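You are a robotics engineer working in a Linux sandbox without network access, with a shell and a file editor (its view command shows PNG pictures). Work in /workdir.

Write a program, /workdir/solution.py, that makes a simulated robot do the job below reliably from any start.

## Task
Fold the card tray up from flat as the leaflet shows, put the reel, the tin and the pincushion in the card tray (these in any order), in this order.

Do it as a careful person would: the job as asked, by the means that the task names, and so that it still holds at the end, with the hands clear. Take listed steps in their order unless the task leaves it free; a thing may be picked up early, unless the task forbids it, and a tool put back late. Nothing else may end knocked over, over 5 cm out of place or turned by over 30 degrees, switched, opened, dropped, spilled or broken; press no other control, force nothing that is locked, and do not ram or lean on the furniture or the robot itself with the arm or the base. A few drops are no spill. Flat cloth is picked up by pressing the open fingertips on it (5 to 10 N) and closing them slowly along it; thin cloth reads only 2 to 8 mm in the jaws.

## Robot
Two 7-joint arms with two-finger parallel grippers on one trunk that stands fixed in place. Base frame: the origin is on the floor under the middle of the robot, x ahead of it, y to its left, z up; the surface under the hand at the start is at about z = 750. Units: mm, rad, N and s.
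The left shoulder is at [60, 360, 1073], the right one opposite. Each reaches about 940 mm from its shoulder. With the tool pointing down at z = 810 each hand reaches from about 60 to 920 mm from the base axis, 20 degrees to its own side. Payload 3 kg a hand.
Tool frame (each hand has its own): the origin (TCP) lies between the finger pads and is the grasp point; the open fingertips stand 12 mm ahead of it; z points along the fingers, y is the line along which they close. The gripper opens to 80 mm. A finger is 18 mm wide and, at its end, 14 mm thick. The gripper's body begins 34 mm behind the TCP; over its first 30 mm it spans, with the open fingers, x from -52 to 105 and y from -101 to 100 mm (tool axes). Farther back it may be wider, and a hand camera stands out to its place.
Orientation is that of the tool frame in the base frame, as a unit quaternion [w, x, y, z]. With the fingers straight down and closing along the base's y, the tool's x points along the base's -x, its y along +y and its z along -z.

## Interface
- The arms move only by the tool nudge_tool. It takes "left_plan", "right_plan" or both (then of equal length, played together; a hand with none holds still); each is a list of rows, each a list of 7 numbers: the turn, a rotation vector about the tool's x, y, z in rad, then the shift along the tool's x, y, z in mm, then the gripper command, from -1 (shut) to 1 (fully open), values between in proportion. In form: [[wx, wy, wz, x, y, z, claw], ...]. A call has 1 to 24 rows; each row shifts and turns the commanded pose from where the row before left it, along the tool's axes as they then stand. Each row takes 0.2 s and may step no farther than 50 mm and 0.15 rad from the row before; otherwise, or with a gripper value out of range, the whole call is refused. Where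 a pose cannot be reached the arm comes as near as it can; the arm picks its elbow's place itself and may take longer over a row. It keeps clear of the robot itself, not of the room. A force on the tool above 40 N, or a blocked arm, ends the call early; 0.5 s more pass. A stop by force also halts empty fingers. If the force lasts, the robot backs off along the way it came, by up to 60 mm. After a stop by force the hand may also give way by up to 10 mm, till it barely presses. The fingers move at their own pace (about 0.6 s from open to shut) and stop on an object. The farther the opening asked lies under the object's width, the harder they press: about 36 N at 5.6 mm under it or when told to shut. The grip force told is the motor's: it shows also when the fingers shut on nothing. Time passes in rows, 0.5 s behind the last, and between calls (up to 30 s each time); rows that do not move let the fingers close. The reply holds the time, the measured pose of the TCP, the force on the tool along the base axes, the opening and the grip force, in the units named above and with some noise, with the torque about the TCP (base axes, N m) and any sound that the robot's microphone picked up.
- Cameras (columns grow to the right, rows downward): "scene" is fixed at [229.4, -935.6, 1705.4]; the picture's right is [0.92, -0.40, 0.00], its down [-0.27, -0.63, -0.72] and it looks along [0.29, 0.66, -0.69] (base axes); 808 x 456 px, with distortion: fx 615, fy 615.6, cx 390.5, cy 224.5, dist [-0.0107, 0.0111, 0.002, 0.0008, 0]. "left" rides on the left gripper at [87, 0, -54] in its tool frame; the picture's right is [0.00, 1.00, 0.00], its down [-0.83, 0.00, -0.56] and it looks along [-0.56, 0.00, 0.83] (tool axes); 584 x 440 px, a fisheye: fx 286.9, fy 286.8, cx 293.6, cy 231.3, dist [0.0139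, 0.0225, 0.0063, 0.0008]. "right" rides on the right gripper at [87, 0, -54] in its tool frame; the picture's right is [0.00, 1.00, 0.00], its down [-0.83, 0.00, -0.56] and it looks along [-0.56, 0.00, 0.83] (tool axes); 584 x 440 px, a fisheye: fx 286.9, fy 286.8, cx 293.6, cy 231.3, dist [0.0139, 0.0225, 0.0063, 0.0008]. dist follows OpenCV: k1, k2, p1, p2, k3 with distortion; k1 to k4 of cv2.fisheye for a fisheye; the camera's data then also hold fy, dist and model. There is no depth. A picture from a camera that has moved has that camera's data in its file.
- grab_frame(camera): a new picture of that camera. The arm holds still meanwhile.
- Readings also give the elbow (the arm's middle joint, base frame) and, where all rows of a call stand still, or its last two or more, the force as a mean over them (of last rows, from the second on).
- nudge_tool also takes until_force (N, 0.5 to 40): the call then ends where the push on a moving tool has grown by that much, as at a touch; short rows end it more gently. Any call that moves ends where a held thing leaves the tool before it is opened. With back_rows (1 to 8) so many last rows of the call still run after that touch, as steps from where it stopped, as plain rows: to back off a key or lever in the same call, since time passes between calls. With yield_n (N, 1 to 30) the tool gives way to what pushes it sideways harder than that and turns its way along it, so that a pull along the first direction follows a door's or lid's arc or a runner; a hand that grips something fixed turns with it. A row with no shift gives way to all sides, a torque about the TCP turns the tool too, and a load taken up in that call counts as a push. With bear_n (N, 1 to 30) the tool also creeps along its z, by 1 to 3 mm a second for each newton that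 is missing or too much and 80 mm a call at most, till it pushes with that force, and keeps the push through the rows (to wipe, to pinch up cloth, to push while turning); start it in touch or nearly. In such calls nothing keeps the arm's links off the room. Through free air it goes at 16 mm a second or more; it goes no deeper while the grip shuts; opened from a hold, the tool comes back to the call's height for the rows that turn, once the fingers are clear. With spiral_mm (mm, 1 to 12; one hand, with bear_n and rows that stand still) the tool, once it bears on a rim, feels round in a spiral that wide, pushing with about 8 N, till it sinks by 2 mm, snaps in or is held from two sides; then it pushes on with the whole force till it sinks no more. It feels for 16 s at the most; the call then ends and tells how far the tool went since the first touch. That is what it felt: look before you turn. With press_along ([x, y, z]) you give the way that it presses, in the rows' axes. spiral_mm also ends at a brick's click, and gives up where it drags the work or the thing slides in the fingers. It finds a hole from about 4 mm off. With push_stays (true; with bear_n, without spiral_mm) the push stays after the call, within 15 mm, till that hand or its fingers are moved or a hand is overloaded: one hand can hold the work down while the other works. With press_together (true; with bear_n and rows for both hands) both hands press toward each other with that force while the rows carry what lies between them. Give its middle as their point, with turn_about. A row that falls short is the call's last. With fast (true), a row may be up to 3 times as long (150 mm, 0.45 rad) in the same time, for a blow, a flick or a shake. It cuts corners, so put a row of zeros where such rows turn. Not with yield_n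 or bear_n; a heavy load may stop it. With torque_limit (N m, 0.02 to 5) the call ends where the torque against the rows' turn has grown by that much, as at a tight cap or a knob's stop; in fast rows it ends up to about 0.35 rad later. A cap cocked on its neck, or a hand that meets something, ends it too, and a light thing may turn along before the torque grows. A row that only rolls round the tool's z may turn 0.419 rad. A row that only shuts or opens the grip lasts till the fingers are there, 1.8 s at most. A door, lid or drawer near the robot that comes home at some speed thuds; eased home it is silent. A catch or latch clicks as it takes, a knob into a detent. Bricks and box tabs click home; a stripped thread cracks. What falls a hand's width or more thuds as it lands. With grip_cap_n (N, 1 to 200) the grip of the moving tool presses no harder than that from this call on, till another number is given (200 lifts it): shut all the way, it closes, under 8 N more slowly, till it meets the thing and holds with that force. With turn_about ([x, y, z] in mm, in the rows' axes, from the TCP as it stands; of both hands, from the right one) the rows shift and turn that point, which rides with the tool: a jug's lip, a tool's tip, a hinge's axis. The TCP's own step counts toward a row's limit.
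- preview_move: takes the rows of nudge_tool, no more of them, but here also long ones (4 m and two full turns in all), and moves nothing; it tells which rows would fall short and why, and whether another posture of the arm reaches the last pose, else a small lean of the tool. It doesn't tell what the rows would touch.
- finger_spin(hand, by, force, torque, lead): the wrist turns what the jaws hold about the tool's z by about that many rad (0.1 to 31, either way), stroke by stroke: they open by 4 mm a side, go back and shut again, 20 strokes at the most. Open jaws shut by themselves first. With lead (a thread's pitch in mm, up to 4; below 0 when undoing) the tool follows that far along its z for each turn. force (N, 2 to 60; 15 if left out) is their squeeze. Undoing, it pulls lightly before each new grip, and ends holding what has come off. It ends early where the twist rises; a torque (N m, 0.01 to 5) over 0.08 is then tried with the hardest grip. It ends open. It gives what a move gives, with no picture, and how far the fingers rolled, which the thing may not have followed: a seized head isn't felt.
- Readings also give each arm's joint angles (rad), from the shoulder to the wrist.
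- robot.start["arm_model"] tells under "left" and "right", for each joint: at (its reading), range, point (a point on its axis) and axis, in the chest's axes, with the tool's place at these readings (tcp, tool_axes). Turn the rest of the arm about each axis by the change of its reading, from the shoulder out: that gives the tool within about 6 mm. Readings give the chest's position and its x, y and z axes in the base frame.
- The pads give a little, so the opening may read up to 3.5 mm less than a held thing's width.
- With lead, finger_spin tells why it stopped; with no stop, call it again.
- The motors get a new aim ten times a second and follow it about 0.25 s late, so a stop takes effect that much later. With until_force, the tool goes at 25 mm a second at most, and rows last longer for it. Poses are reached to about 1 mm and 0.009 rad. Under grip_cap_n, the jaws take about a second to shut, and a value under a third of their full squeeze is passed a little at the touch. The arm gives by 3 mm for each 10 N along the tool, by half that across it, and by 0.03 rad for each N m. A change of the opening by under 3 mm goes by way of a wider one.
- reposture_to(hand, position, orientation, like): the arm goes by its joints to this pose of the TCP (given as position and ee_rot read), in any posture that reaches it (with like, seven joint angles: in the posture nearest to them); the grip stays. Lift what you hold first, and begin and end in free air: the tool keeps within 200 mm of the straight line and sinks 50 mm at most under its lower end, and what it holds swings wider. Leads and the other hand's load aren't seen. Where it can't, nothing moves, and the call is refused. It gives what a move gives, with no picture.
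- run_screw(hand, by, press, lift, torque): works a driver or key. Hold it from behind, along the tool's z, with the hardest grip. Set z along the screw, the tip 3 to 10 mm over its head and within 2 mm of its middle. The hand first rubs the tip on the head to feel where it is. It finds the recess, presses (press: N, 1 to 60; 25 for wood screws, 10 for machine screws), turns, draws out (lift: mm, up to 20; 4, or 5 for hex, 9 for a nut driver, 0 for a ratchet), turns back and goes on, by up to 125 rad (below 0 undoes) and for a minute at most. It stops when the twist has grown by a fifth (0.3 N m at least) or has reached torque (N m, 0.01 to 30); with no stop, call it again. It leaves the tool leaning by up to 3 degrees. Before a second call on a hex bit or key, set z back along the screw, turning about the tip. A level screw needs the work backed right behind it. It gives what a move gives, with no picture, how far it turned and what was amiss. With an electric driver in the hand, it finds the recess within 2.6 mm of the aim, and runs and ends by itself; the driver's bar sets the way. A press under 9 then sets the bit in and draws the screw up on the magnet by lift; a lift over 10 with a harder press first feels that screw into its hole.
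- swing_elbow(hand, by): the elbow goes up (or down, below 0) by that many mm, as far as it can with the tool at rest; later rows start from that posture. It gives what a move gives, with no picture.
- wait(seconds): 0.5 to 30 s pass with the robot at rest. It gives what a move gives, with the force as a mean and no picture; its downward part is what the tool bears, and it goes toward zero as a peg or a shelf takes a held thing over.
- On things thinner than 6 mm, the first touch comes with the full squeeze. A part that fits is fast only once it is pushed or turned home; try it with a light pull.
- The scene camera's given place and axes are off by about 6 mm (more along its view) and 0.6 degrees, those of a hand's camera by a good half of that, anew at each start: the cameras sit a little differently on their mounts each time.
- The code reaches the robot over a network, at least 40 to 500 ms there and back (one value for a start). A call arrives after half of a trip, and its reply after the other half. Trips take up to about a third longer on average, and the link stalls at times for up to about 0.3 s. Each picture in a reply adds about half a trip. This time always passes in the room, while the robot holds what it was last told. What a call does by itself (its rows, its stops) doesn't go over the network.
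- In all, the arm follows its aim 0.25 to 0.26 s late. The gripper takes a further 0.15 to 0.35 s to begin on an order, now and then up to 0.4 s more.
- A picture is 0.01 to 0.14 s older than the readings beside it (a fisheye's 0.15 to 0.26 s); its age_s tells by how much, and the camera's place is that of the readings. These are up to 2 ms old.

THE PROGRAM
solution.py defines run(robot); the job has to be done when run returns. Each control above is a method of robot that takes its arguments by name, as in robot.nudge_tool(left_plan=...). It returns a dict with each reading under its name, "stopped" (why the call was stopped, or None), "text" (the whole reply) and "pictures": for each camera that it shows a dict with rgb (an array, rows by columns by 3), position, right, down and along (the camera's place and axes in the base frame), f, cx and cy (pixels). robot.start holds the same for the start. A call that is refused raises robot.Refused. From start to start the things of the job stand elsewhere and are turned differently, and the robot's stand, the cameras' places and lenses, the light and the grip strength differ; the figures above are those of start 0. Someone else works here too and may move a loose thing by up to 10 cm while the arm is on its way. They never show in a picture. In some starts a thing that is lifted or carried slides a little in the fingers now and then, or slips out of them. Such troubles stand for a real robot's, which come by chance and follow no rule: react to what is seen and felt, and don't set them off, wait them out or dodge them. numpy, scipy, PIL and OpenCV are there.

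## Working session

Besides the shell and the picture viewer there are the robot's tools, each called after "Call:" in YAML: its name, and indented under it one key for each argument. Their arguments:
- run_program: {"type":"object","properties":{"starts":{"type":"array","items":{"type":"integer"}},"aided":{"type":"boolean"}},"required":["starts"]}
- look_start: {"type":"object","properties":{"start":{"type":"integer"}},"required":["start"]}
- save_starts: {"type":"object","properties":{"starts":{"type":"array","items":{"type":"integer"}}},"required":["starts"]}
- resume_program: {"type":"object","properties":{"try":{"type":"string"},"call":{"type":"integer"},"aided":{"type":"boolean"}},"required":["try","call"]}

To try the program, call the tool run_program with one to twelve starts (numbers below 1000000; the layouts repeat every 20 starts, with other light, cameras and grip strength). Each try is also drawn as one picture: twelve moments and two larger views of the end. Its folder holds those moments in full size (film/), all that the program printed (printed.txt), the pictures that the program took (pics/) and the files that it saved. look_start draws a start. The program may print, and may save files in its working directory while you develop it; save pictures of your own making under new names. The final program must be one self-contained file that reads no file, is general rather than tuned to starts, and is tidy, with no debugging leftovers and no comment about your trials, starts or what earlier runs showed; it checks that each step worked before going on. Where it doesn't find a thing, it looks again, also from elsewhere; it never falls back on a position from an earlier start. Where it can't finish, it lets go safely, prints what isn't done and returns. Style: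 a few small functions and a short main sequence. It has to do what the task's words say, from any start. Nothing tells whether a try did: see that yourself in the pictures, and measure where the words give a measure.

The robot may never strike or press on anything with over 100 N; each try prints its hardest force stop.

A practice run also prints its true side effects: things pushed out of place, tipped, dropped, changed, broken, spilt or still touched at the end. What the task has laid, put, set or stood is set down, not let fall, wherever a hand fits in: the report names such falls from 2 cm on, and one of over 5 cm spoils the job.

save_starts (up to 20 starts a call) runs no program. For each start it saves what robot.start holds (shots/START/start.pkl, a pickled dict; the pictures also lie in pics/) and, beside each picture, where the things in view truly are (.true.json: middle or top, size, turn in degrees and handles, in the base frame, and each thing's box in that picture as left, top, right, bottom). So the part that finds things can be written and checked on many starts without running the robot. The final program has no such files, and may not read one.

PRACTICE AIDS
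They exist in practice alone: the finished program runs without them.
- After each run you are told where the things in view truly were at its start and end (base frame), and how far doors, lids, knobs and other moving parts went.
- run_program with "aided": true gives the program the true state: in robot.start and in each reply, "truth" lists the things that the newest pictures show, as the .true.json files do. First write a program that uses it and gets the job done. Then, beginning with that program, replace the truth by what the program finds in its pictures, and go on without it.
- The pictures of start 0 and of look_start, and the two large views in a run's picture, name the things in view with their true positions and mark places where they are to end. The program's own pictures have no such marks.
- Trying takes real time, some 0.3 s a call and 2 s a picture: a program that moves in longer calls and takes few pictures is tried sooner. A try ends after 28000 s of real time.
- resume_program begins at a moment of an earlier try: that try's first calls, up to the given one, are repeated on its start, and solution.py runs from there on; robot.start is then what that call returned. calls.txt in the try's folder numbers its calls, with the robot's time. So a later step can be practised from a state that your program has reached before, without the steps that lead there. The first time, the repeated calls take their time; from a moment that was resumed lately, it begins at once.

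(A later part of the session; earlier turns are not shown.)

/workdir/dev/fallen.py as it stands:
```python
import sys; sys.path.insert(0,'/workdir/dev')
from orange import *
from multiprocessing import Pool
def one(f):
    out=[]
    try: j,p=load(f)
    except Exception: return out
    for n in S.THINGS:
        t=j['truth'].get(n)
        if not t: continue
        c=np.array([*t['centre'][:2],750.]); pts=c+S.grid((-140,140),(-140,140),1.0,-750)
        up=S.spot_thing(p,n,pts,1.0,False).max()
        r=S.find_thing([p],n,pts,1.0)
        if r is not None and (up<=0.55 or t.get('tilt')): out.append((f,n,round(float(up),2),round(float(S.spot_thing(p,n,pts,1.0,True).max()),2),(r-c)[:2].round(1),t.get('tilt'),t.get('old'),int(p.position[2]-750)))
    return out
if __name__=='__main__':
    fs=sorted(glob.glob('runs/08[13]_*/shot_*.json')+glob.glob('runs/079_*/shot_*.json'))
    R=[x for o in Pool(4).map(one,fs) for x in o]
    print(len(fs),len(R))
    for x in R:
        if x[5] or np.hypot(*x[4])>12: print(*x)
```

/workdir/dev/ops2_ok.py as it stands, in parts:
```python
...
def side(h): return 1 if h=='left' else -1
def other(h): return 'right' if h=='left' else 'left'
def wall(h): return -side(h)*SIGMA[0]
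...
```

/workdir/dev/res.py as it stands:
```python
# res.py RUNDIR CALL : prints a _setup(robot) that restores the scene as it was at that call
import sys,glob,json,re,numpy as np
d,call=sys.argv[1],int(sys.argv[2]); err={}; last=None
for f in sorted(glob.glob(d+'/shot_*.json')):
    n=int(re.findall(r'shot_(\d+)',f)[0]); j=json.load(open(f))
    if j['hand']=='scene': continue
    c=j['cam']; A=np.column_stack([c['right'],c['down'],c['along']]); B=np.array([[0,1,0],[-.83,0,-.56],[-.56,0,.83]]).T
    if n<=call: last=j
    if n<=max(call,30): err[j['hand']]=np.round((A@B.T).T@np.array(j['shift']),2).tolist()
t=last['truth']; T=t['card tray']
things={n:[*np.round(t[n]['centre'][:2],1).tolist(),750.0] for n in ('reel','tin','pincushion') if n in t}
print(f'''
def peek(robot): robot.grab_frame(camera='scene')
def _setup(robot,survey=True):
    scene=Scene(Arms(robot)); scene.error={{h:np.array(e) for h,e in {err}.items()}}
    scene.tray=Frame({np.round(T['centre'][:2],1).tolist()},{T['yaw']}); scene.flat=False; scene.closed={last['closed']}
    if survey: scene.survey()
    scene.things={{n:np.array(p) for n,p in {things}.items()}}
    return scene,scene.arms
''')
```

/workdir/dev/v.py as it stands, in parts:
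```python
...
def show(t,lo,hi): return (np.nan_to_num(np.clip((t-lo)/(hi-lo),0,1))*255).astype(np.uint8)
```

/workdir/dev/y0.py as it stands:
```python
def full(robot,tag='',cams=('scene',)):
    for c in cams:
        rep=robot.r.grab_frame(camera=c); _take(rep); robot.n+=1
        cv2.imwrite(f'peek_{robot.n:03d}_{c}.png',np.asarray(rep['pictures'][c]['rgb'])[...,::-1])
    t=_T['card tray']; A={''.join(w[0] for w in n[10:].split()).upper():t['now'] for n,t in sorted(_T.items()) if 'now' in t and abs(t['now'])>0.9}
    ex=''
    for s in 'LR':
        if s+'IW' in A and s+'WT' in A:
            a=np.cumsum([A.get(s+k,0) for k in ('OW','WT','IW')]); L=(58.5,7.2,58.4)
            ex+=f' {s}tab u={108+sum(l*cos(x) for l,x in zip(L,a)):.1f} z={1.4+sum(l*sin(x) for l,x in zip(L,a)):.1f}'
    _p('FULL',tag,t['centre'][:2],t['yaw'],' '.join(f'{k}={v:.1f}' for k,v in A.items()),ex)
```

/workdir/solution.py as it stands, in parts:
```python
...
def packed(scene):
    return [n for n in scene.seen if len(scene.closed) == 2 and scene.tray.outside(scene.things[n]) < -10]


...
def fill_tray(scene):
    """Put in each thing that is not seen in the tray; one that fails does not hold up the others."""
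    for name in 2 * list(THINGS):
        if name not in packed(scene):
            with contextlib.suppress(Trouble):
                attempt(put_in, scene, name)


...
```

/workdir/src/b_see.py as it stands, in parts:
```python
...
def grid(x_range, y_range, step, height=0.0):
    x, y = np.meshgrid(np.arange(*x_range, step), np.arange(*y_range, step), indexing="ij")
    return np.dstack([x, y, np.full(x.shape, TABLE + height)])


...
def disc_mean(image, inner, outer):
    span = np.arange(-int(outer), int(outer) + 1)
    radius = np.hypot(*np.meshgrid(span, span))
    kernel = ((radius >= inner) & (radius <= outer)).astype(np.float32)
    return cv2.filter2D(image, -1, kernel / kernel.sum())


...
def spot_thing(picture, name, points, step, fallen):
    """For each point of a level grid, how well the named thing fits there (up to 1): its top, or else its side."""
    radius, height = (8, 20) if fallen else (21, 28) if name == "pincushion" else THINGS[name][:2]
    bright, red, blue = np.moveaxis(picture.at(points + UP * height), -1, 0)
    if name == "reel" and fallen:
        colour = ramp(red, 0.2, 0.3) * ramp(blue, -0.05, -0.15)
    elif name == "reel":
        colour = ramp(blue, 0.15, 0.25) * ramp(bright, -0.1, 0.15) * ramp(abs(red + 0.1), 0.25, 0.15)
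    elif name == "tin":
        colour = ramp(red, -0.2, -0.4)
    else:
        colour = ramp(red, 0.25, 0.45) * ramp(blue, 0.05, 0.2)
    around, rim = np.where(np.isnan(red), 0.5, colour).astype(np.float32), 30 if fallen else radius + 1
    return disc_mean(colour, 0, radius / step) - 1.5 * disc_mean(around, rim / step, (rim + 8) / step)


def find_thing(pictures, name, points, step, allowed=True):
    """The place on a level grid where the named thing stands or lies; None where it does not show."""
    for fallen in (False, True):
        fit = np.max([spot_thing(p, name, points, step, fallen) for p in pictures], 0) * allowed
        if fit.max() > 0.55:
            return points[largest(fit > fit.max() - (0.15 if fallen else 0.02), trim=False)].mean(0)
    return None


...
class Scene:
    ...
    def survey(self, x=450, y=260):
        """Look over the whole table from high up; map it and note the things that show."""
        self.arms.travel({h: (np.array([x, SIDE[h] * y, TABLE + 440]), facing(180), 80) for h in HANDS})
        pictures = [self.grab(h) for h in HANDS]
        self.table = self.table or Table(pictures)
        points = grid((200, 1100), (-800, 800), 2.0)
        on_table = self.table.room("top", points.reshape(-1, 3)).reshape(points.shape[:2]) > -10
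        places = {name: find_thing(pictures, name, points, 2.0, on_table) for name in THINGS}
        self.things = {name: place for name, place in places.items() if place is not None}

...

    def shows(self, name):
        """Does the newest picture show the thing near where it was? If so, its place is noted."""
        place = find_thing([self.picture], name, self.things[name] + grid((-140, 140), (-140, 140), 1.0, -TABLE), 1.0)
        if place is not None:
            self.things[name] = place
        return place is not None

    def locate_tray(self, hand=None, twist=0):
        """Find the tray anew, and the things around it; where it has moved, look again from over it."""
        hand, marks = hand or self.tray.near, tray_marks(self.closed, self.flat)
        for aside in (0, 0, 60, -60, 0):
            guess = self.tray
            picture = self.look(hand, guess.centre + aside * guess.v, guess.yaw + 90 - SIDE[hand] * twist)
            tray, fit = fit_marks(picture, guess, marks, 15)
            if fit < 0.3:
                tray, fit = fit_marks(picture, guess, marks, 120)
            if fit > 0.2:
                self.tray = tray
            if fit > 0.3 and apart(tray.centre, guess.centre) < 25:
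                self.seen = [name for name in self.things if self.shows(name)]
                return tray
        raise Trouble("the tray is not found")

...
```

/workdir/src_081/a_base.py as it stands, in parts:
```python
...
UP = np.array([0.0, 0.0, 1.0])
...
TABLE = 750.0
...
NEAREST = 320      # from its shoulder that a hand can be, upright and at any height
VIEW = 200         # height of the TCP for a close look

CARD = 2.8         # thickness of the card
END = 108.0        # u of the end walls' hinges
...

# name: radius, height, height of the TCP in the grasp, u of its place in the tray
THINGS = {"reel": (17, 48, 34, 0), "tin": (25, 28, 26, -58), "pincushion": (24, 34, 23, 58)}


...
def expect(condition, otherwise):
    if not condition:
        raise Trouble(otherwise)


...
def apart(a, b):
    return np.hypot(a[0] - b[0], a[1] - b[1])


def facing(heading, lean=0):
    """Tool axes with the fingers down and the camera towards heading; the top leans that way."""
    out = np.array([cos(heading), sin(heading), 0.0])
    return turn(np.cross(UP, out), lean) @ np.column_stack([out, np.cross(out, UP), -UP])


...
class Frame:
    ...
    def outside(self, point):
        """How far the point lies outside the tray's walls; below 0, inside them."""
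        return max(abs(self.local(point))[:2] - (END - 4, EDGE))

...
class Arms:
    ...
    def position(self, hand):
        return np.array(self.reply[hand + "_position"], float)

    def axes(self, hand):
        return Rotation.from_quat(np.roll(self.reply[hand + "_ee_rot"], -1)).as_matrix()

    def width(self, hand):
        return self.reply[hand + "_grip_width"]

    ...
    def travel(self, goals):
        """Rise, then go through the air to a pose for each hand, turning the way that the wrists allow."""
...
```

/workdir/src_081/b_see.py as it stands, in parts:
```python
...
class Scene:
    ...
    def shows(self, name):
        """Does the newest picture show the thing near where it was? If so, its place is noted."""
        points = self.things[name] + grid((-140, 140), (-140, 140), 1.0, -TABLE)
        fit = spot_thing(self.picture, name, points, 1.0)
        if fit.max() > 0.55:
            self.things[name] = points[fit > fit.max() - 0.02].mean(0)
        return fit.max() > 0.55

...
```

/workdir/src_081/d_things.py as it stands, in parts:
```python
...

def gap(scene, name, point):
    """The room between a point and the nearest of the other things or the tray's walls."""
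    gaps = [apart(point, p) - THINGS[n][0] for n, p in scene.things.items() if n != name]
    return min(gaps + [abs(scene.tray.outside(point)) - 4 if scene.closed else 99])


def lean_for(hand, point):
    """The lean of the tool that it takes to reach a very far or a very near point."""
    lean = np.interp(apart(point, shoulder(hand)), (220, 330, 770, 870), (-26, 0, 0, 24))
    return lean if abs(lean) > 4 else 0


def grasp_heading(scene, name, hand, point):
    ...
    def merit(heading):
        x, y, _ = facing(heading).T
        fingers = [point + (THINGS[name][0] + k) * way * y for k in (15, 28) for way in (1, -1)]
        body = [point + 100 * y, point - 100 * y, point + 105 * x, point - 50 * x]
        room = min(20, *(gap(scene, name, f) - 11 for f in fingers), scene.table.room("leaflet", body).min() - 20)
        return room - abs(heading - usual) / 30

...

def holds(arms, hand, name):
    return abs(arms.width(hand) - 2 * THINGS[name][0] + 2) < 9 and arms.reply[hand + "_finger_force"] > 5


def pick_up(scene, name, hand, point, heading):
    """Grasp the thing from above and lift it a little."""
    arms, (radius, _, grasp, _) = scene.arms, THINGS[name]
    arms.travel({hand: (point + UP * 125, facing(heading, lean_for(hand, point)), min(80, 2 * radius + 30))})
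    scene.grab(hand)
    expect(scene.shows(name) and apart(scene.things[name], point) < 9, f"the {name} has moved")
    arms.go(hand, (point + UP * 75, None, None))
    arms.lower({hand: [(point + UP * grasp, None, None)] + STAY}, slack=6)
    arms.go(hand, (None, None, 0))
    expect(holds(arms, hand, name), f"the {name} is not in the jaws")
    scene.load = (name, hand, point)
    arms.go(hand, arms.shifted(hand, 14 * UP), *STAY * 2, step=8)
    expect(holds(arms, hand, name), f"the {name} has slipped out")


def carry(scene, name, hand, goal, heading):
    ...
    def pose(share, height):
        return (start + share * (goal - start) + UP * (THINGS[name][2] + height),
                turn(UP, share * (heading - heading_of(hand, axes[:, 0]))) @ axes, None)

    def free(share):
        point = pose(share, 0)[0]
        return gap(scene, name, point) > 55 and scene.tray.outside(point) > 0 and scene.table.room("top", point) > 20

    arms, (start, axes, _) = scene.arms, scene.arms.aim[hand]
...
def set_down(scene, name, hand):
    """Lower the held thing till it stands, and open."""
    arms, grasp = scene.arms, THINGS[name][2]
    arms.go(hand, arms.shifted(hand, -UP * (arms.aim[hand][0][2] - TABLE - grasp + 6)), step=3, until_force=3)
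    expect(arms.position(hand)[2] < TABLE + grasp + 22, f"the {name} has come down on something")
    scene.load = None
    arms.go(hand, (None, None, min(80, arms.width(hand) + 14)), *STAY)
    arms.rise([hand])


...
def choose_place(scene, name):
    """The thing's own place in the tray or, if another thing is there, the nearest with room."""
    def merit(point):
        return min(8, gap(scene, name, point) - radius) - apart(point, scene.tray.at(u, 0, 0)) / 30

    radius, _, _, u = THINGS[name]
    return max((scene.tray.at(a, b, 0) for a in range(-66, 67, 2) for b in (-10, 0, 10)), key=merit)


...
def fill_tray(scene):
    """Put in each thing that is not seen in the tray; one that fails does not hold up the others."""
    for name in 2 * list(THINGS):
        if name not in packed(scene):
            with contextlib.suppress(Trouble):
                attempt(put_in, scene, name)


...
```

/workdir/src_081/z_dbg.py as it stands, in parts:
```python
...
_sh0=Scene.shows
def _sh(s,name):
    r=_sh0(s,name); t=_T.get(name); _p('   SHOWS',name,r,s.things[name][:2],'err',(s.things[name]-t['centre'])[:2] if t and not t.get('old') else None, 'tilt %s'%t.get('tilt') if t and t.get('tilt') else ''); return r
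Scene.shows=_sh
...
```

```bash
cd /workdir && python3 - <<'EOF'
p='src/b_see.py'; s=open(p).read()
s=s.replace('''    """For each point of a level grid, how well the named thing fits there (up to 1): its top, or else its side."""
    radius, height = (8, 20) if fallen''','''    """For each point of a level grid, how well the named thing's top fits there (up to 1), or its side if fallen."""
    radius, height = (8, 28) if fallen''')
s=s.replace('''    return disc_mean(colour, 0, radius / step) - 1.5 * disc_mean(around, rim / step, (rim + 8) / step)
''','''    fit = disc_mean(colour, 0, radius / step) - 1.5 * disc_mean(around, rim / step, (rim + 8) / step)
    steep = apart(points.T, picture.position).T < 0.8 * (picture.position[2] - TABLE)
    return fit * steep if fallen else fit  # from afar, a standing thing shows its side too
''')
open(p,'w').write(s)
p='src/d_things.py'; s=open(p).read()
a=s.index('def gap('); b=s.index('def lean_for')
s=s[:a]+'''def gap(scene, name, point, inside=False):
    """The room between a point, inside the tray or outside it, and the nearest other thing or wall."""
    gaps = [apart(point, p) - THINGS[n][0] for n, p in scene.things.items() if n != name]
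    return min(gaps + [(-1 if inside else 1) * scene.tray.outside(point) - 4 if scene.closed else 99])


def finger_room(scene, name, point, axes):
    """The room that is left around the fingers, with the thing between them at this point."""
    fingers = [point + (THINGS[name][0] + k) * way * axes[:, 1] for k in (15, 28) for way in (1, -1)]
    return min(gap(scene, name, f, scene.tray.outside(point) < 0) for f in fingers) - 11


'''+s[b:]
s=s.replace('''        x, y, _ = facing(heading).T
        fingers = [point + (THINGS[name][0] + k) * way * y for k in (15, 28) for way in (1, -1)]
        body = [point + 100 * y, point - 100 * y, point + 105 * x, point - 50 * x]
        room = min(20, *(gap(scene, name, f) - 11 for f in fingers), scene.table.room("leaflet", body).min() - 20)
''','''        body = point + np.array([(0, 100, 0), (0, -100, 0), (105, 0, 0), (-50, 0, 0)]) @ facing(heading).T
        room = min(20, finger_room(scene, name, point, facing(heading)), scene.table.room("leaflet", body).min() - 20)
''')
s=s.replace('''def holds(arms, hand, name):
    return abs(arms.width(hand) - 2 * THINGS[name][0] + 2) < 9 and arms.reply[hand + "_finger_force"] > 5
''','''def holds(arms, hand):
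    return 22 < arms.width(hand) < 58 and arms.reply[hand + "_finger_force"] > 5
''').replace("holds(arms, hand, name)","holds(arms, hand)")
s=s.replace('''    arms, (radius, _, grasp, _) = scene.arms, THINGS[name]
    arms.travel({hand: (point + UP * 125, facing(heading, lean_for(hand, point)), min(80, 2 * radius + 30))})
''','''    arms, axes = scene.arms, facing(heading, lean_for(hand, point))
    expect(scene.tray.outside(point) > 0 or finger_room(scene, name, point, axes) > -12,
           f"the fingers have no room beside the {name}")
    arms.travel({hand: (point + UP * 125, axes, min(80, 2 * THINGS[name][0] + 34))})
''').replace("[(point + UP * grasp, None, None)]","[(point + UP * GRASP, None, None)]")
s=s.replace('''        point = pose(share, 0)[0]
        return gap(scene, name, point) > 55 and scene.tray.outside(point) > 0 and scene.table.room("top", point) > 20
''','''        point, turned, _ = pose(share, 0)
        return (gap(scene, name, point) > THINGS[name][0] + 12 and finger_room(scene, name, point, turned) > 0
                and scene.tray.outside(point) > 0 and scene.table.room("top", point) > 20)
''')
s=s.replace("UP * (THINGS[name][2] + height)","UP * (GRASP + height)")
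s=s.replace('''    arms, grasp = scene.arms, THINGS[name][2]
''','''    arms = scene.arms
''').replace("TABLE - grasp + 6","TABLE - GRASP + 6").replace("TABLE + grasp + 22","TABLE + GRASP + 22")
s=s.replace("THINGS[name][2]","GRASP").replace("radius, _, _, u = THINGS[name]","radius, _, u = THINGS[name]")
s=s.replace("return min(8, gap(scene, name, point) - radius)","return min(8, gap(scene, name, point, True) - radius)")
s=s.replace('''    """Put in each thing that is not seen in the tray; one that fails does not hold up the others."""
    for name in 2 * list(THINGS):
''','''    """Put in each thing that is not seen in the tray, the nearest first; one that fails holds up no other."""
    for name in 2 * sorted(THINGS, key=lambda n: scene.tray.outside(scene.things.get(n, np.zeros(3)))):
''')
open(p,'w').write(s)
p='src/a_base.py'; s=open(p).read()
s=s.replace('''# name: radius, height, height of the TCP in the grasp, u of its place in the tray
THINGS = {"reel": (17, 48, 34, 0), "tin": (25, 28, 26, -58), "pincushion": (24, 34, 23, 58)}
''','''# name: radius, height, u of its place in the tray
THINGS = {"reel": (17, 48, 0), "tin": (25, 28, -58), "pincushion": (24, 34, 58)}
''').replace('''VIEW = 200         # height of the TCP for a close look
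''','''VIEW = 200         # height of the TCP for a close look
GRASP = 25         # height of the TCP over the foot of a thing that it holds
''')
open(p,'w').write(s)
EOF
grep -n "THINGS\[name\]\[:2\]" src/*.py; dev/b.sh; python3 dev/fallen.py | tail -20; grep -h "set_down" runs/08[12]*/log.txt | grep until | sed -E 's/.*\* p\[([^]]*)\] F\[([^]]*)\] w([0-9.]+).*/\1 | \2 | \3/' | awk '{print $NF, $3}' | sort -n | tr '\n' ';'
```

```text
src/b_see.py:66:    radius, height = (8, 28) if fallen else (21, 28) if name == "pincushion" else THINGS[name][:2]
src/d_things.py:14:    radius, height = THINGS[name][:2]
501 15
runs/079_start10/shot_029.json tin 0.06 0.69 [-14.5  10.6] 0 None 251
runs/079_start14/shot_011.json reel 0.53 0.91 [ 2.1 18.7] 0 None 252
runs/079_start14/shot_018.json reel 0.1 0.74 [-5.9 14. ] 0 None 252
runs/079_start14/shot_021.json reel 0.11 0.75 [-4.1 15. ] 0 None 252
runs/079_start18/shot_135.json tin 0.19 0.74 [ 7.4 18.2] 0 None 251
runs/079_start18/shot_153.json tin 0.23 0.75 [ 7.4 18.2] 0 None 251
runs/079_start18/shot_170.json tin 0.18 0.74 [ 7.6 18.5] 0 None 249
runs/079_start18/shot_187.json tin 0.24 0.75 [ 7.4 18.1] 0 None 251
runs/079_start18/shot_204.json tin 0.19 0.74 [ 7.4 18.5] 0 None 250
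runs/081_start14/shot_019.json reel 0.51 0.92 [ 2.5 18.8] 0 None 253
runs/081_start14/shot_027.json reel 0.07 0.73 [-5.7 13.8] 0 None 252
runs/081_start14/shot_030.json reel 0.1 0.74 [-4.5 14.9] 0 None 253
runs/083_start14/shot_025.json reel 0.41 1.0 [3.3 2.8] 90 None 252
runs/083_start14/shot_042.json reel 0.4 1.0 [3.9 2.6] 90 None 253
runs/083_start14/shot_042.json tin 0.27 0.81 [13.8  7. ] 87 None 253
33.2 34.1;33.3 33.2;33.3 35.4;33.3 38.8;33.4 36.2;33.4 37.3;33.4 37.5;33.4 38.;33.4 38.;33.4 39.;33.4 39.2;33.4 39.8;33.4 40.;33.5 35.3;33.6 32.7;33.6 33.7;33.6 36.2;33.6 36.6;33.6 36.8;33.6 37.5;33.6 38.2;33.6 39.3;33.6 40.1;33.7 32.7;33.7 34.4;33.7 37.2;33.7 37.9;33.7 39.6;33.7 40.2;33.8 33.6;33.8 34.2;33.8 36.4;33.8 39.3;33.9 31.9;33.9 33.5;34.0 35.5;34.0 37.3;45.5 27.;45.5 28.2;45.7 26.8;45.7 27.7;45.8 23.1;45.8 25.9;45.8 26.6;45.8 29.3;45.8 30.4;45.9 23.9;45.9 25.2;45.9 25.9;45.9 26.4;45.9 29.1;45.9 29.2;45.9 29.4;46.0 22.6;46.0 23.2;46.0 24.1;46.0 26.5;46.0 29.3;46.1 25.;46.1 25.5;46.1 26.;46.1 26.1;46.1 27.2;46.1 28.5;46.1 29.2;46.1 29.9;46.1 30.1;46.1 30.2;46.2 25.1;46.2 28.1;47.4 28.3;47.4 33.4;47.6 24.7;47.6 28.8;47.6 28.9;47.6 31.9;47.6 31.9;47.6 34.6;47.7 30.7;47.7 31.2;47.7 32.1;47.7 34.1;47.8 25.4;47.8 28.4;47.8 29.;47.8 29.5;47.8 30.2;47.8 32.;47.8 32.4;47.8 32.6;47.8 32.8;47.9 25.5;47.9 26.7;48.0 26.9;48.0 27.4;48.0 29.4;48.0 31.7;48.0 31.7;48.1 28.9;48.1 29.5;48.1 31.5;48.1 32.;48.2 26.3;48.3 26.;48.3 28.7;48.3 31.4;
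```

```bash
cd /workdir && python3 - <<'EOF'
p='src/b_see.py'; s=open(p).read()
s=s.replace('''def find_thing(pictures, name, points, step, allowed=True):
    """The place on a level grid where the named thing stands or lies; None where it does not show."""
    for fallen in (False, True):
''','''def find_thing(pictures, name, points, step, or_fallen, allowed=True):
    """The place on a level grid where the named thing stands, or lies; None where it does not show."""
    for fallen in (False, True)[:1 + or_fallen]:
''')
s=s.replace("find_thing(pictures, name, points, 2.0, on_table)","find_thing(pictures, name, points, 2.0, True, on_table)")
s=s.replace('''    def shows(self, name):
''','''    def shows(self, name, or_fallen=True):
''')
s=s.replace('''        place = find_thing([self.picture], name, self.things[name] + grid((-140, 140), (-140, 140), 1.0, -TABLE), 1.0)
''','''        points = self.things[name] + grid((-140, 140), (-140, 140), 1.0, -TABLE)
        place = find_thing([self.picture], name, points, 1.0, or_fallen)
''')
s=s.replace("self.seen = [name for name in self.things if self.shows(name)]","self.seen = [name for name, place in self.things.items() if self.shows(name, tray.outside(place) < 0)]")
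open(p,'w').write(s)
p='src/a_base.py'; s=open(p).read()
s=s.replace("GRASP = 25","GRASP = 23")
open(p,'w').write(s)
p='src/z_dbg.py'; s=open(p).read()
s=s.replace("def _sh(s,name):\n    r=_sh0(s,name);","def _sh(s,name,*a):\n    r=_sh0(s,name,*a);")
open(p,'w').write(s)
EOF
cat > dev/y1.py <<'EOF'
def _run0(robot):
    scene,arms=_setup(robot,True)
    fill_tray(scene); print(packed(scene))
EOF
python3 - <<'EOF'
s=open('/workdir/dev/res.py').read()
s=s.replace("t=last['truth']; T=t['card tray']","t=last['truth']; T=t.get('card tray') or {'centre':last['guess'][:2],'yaw':last['guess'][2]}")
s=s.replace("    scene.things={{n:np.array(p) for n,p in {things}.items()}}","    scene.things={{n:np.array(p) for n,p in {things}.items()}} or scene.things")
open('/workdir/dev/res.py','w').write(s)
EOF
dev/y.sh runs/082_start21 331 left dev/y1.py; tail -22 solution.py | head -9 | cut -c1-200
```

```text
def _setup(robot,survey=True):
    scene=Scene(Arms(robot)); scene.error={h:np.array(e) for h,e in {'left': [4.89, -0.28, -0.02], 'right': [-5.25, -0.25, 0.01]}.items()}
    scene.tray=Frame([492.0, -100.9],131.0914834512027); scene.flat=False; scene.closed=['right', 'left']
    if survey: scene.survey()
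    scene.things={n:np.array(p) for n,p in {}.items()} or scene.things
    return scene,scene.arms

HAND='left'
def full(robot,tag='',cams=('scene',)):
```

Call:
resume_program:
  try: "082_start21"
  call: 331
  aided: true

```text
start 21: the program ran to its end; ended at 769 s after 74 calls; force stops 0; side effects: none; picture: runs/085_start21/film.png
truly, at the start (base frame, mm): card tray middle [509.0, 111.0, 751.0], turned -93.0 degrees; reel middle [375.0, -224.0, 774.0], turned 104.0 degrees; card tray inside top [513.0, 111.0, 753.0], turned -93.0 degrees; tin middle [366.0, -105.0, 764.0], turned 49.0 degrees; pincushion middle [448.0, 476.0, 767.0], turned -147.0 degrees; card tray left outer wall middle [516.0, 248.0, 751.0], turned to 0.0 degrees (shut 90.0, open 0.0); card tray left wall top middle [518.0, 281.0, 751.0], turned to 0.0 degrees (shut 90.0, open 0.0); card tray left inner wall middle [519.0, 312.0, 751.0], turned to 0.0 degrees (shut 90.0, open 0.0); card tray left front ear middle [422.0, 250.0, 751.0], turned to 0.0 degrees (shut 90.0, open 0.0); card tray right inner wall middle [498.0, -90.0, 751.0], turned to 0.0 degrees (shut 90.0, open 0.0); card tray right wall top middle [500.0, -59.0, 751.0], turned to 0.0 degrees (shut 90.0, open 0.0); card tray left back ear middle [610.0, 240.0, 751.0], turned to 0.0 degrees (shut 90.0, open 0.0); card tray right outer wall middle [501.0, -26.0, 751.0], turned to 0.0 degrees (shut 90.0, open 0.0); card tray right front ear middle [407.0, -19.0, 751.0], turned to 0.0 degrees (shut 90.0, open 0.0); card tray front wall middle [413.0, 116.0, 751.0], turned to 0.0 degrees (shut 90.0, open 0.0); card tray right back ear middle [596.0, -29.0, 751.0], turned to 0.0 degrees (shut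 90.0, open 0.0)
truly, at the end (base frame, mm): card tray middle [491.0, -102.0, 751.0], turned -49.0 degrees; reel middle [493.0, -98.0, 777.0], turned 105.0 degrees; card tray inside top [494.0, -100.0, 753.0], turned -49.0 degrees; tin middle [533.0, -151.0, 767.0], turned 50.0 degrees; pincushion middle [458.0, -64.0, 770.0], turned -146.0 degrees; card tray left wall top middle [422.0, -23.0, 810.0], turned to 81.8 degrees (shut 90.0, open 0.0); card tray right wall top middle [560.0, -182.0, 810.0], turned to 79.6 degrees (shut 90.0, open 0.0); card tray front wall middle [441.0, -146.0, 781.0], turned to 89.4 degrees (shut 90.0, open 0.0); card tray back wall middle [543.0, -57.0, 781.0], turned to 85.9 degrees (shut 90.0, open 0.0); card tray left inner wall middle [425.0, -26.0, 782.0], turned to 97.4 degrees (shut 90.0, open 0.0); card tray right inner wall middle [558.0, -179.0, 782.0], turned to 99.6 degrees (shut 90.0, open 0.0); card tray left outer wall middle [420.0, -20.0, 781.0], turned to 89.6 degrees (shut 90.0, open 0.0); card tray right outer wall middle [562.0, -184.0, 781.0], turned to 89.6 degrees (shut 90.0, open 0.0); card tray left back ear middle [452.0, 2.0, 781.0], turned to 89.5 degrees (shut 90.0, open 0.0); leaflet middle [788.0, 78.0, 883.0], turned -88.0 degrees
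truly, parts that move: card tray left outer wall turns from 90 (shut) to 0 (open) degrees: 0 at the start, 0 to 90.6 on the way, 89.6 at the end; card tray left wall top turns from 90 (shut) to 0 (open) degrees: 0 at the start, 0 to 83.1 on the way, 81.8 at the end; card tray left inner wall turns from 90 (shut) to 0 (open) degrees: 0 at the start, 0 to 136.9 on the way, 97.4 at the end; card tray left front ear turns from 90 (shut) to 0 (open) degrees: 0 at the start, -7.6 to 164.7 on the way, 89.6 at the end; card tray right inner wall turns from 90 (shut) to 0 (open) degrees: 0 at the start, 0 to 136.8 on the way, 99.6 at the end; card tray right wall top turns from 90 (shut) to 0 (open) degrees: 0 at the start, 0 to 81.3 on the way, 79.6 at the end; card tray left back ear turns from 90 (shut) to 0 (open) degrees: 0 at the start, -2.6 to 154.9 on the way, 89.5 at the end; card tray right outer wall turns from 90 (shut) to 0 (open) degrees: 0 at the start, -0.1 to 90.5 on the way, 89.6 at the end
['reel', 'tin', 'pincushion']
```

```bash
cd /workdir && ls && wc -l src/*.py && cat dev/b.sh dev/y.sh dev/y1.py && ls runs | tail -20
```

```text
dev
pics
runs
shots
solution.py
src
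src_043
src_061
src_066
src_079
src_081
start0
  313 src/a_base.py
  289 src/b_see.py
  311 src/c_fold.py
  270 src/d_things.py
   67 src/z_dbg.py
 1250 total
#!/bin/bash
# b.sh [dbg [extra]] : build solution.py
cd /workdir/src; cat a_base.py b_see.py c_fold.py d_things.py > ../solution.py
if [ "$1" = dbg ]; then cat z_dbg.py >> ../solution.py; [ -n "$2" ] && echo -e "$2" >> ../solution.py; fi
python3 -c "compile(open('/workdir/solution.py').read(),'s','exec')"
#!/bin/bash
# y.sh RUNDIR CALL HAND FILE
cd /workdir; dev/b.sh dbg; python3 dev/res.py $1 $2 >> solution.py; echo "HAND='$3'" >> solution.py; cat dev/y0.py $4 >> solution.py
def _run0(robot):
    scene,arms=_setup(robot,True)
    fill_tray(scene); print(packed(scene))
079_start17
079_start18
080_start10
081_start11
081_start14
081_start18
081_start19
081_start5
081_start6
082_start20
082_start21
082_start22
082_start23
082_start24
082_start27
082_start28
082_start29
083_start14
084_start21
085_start21
```

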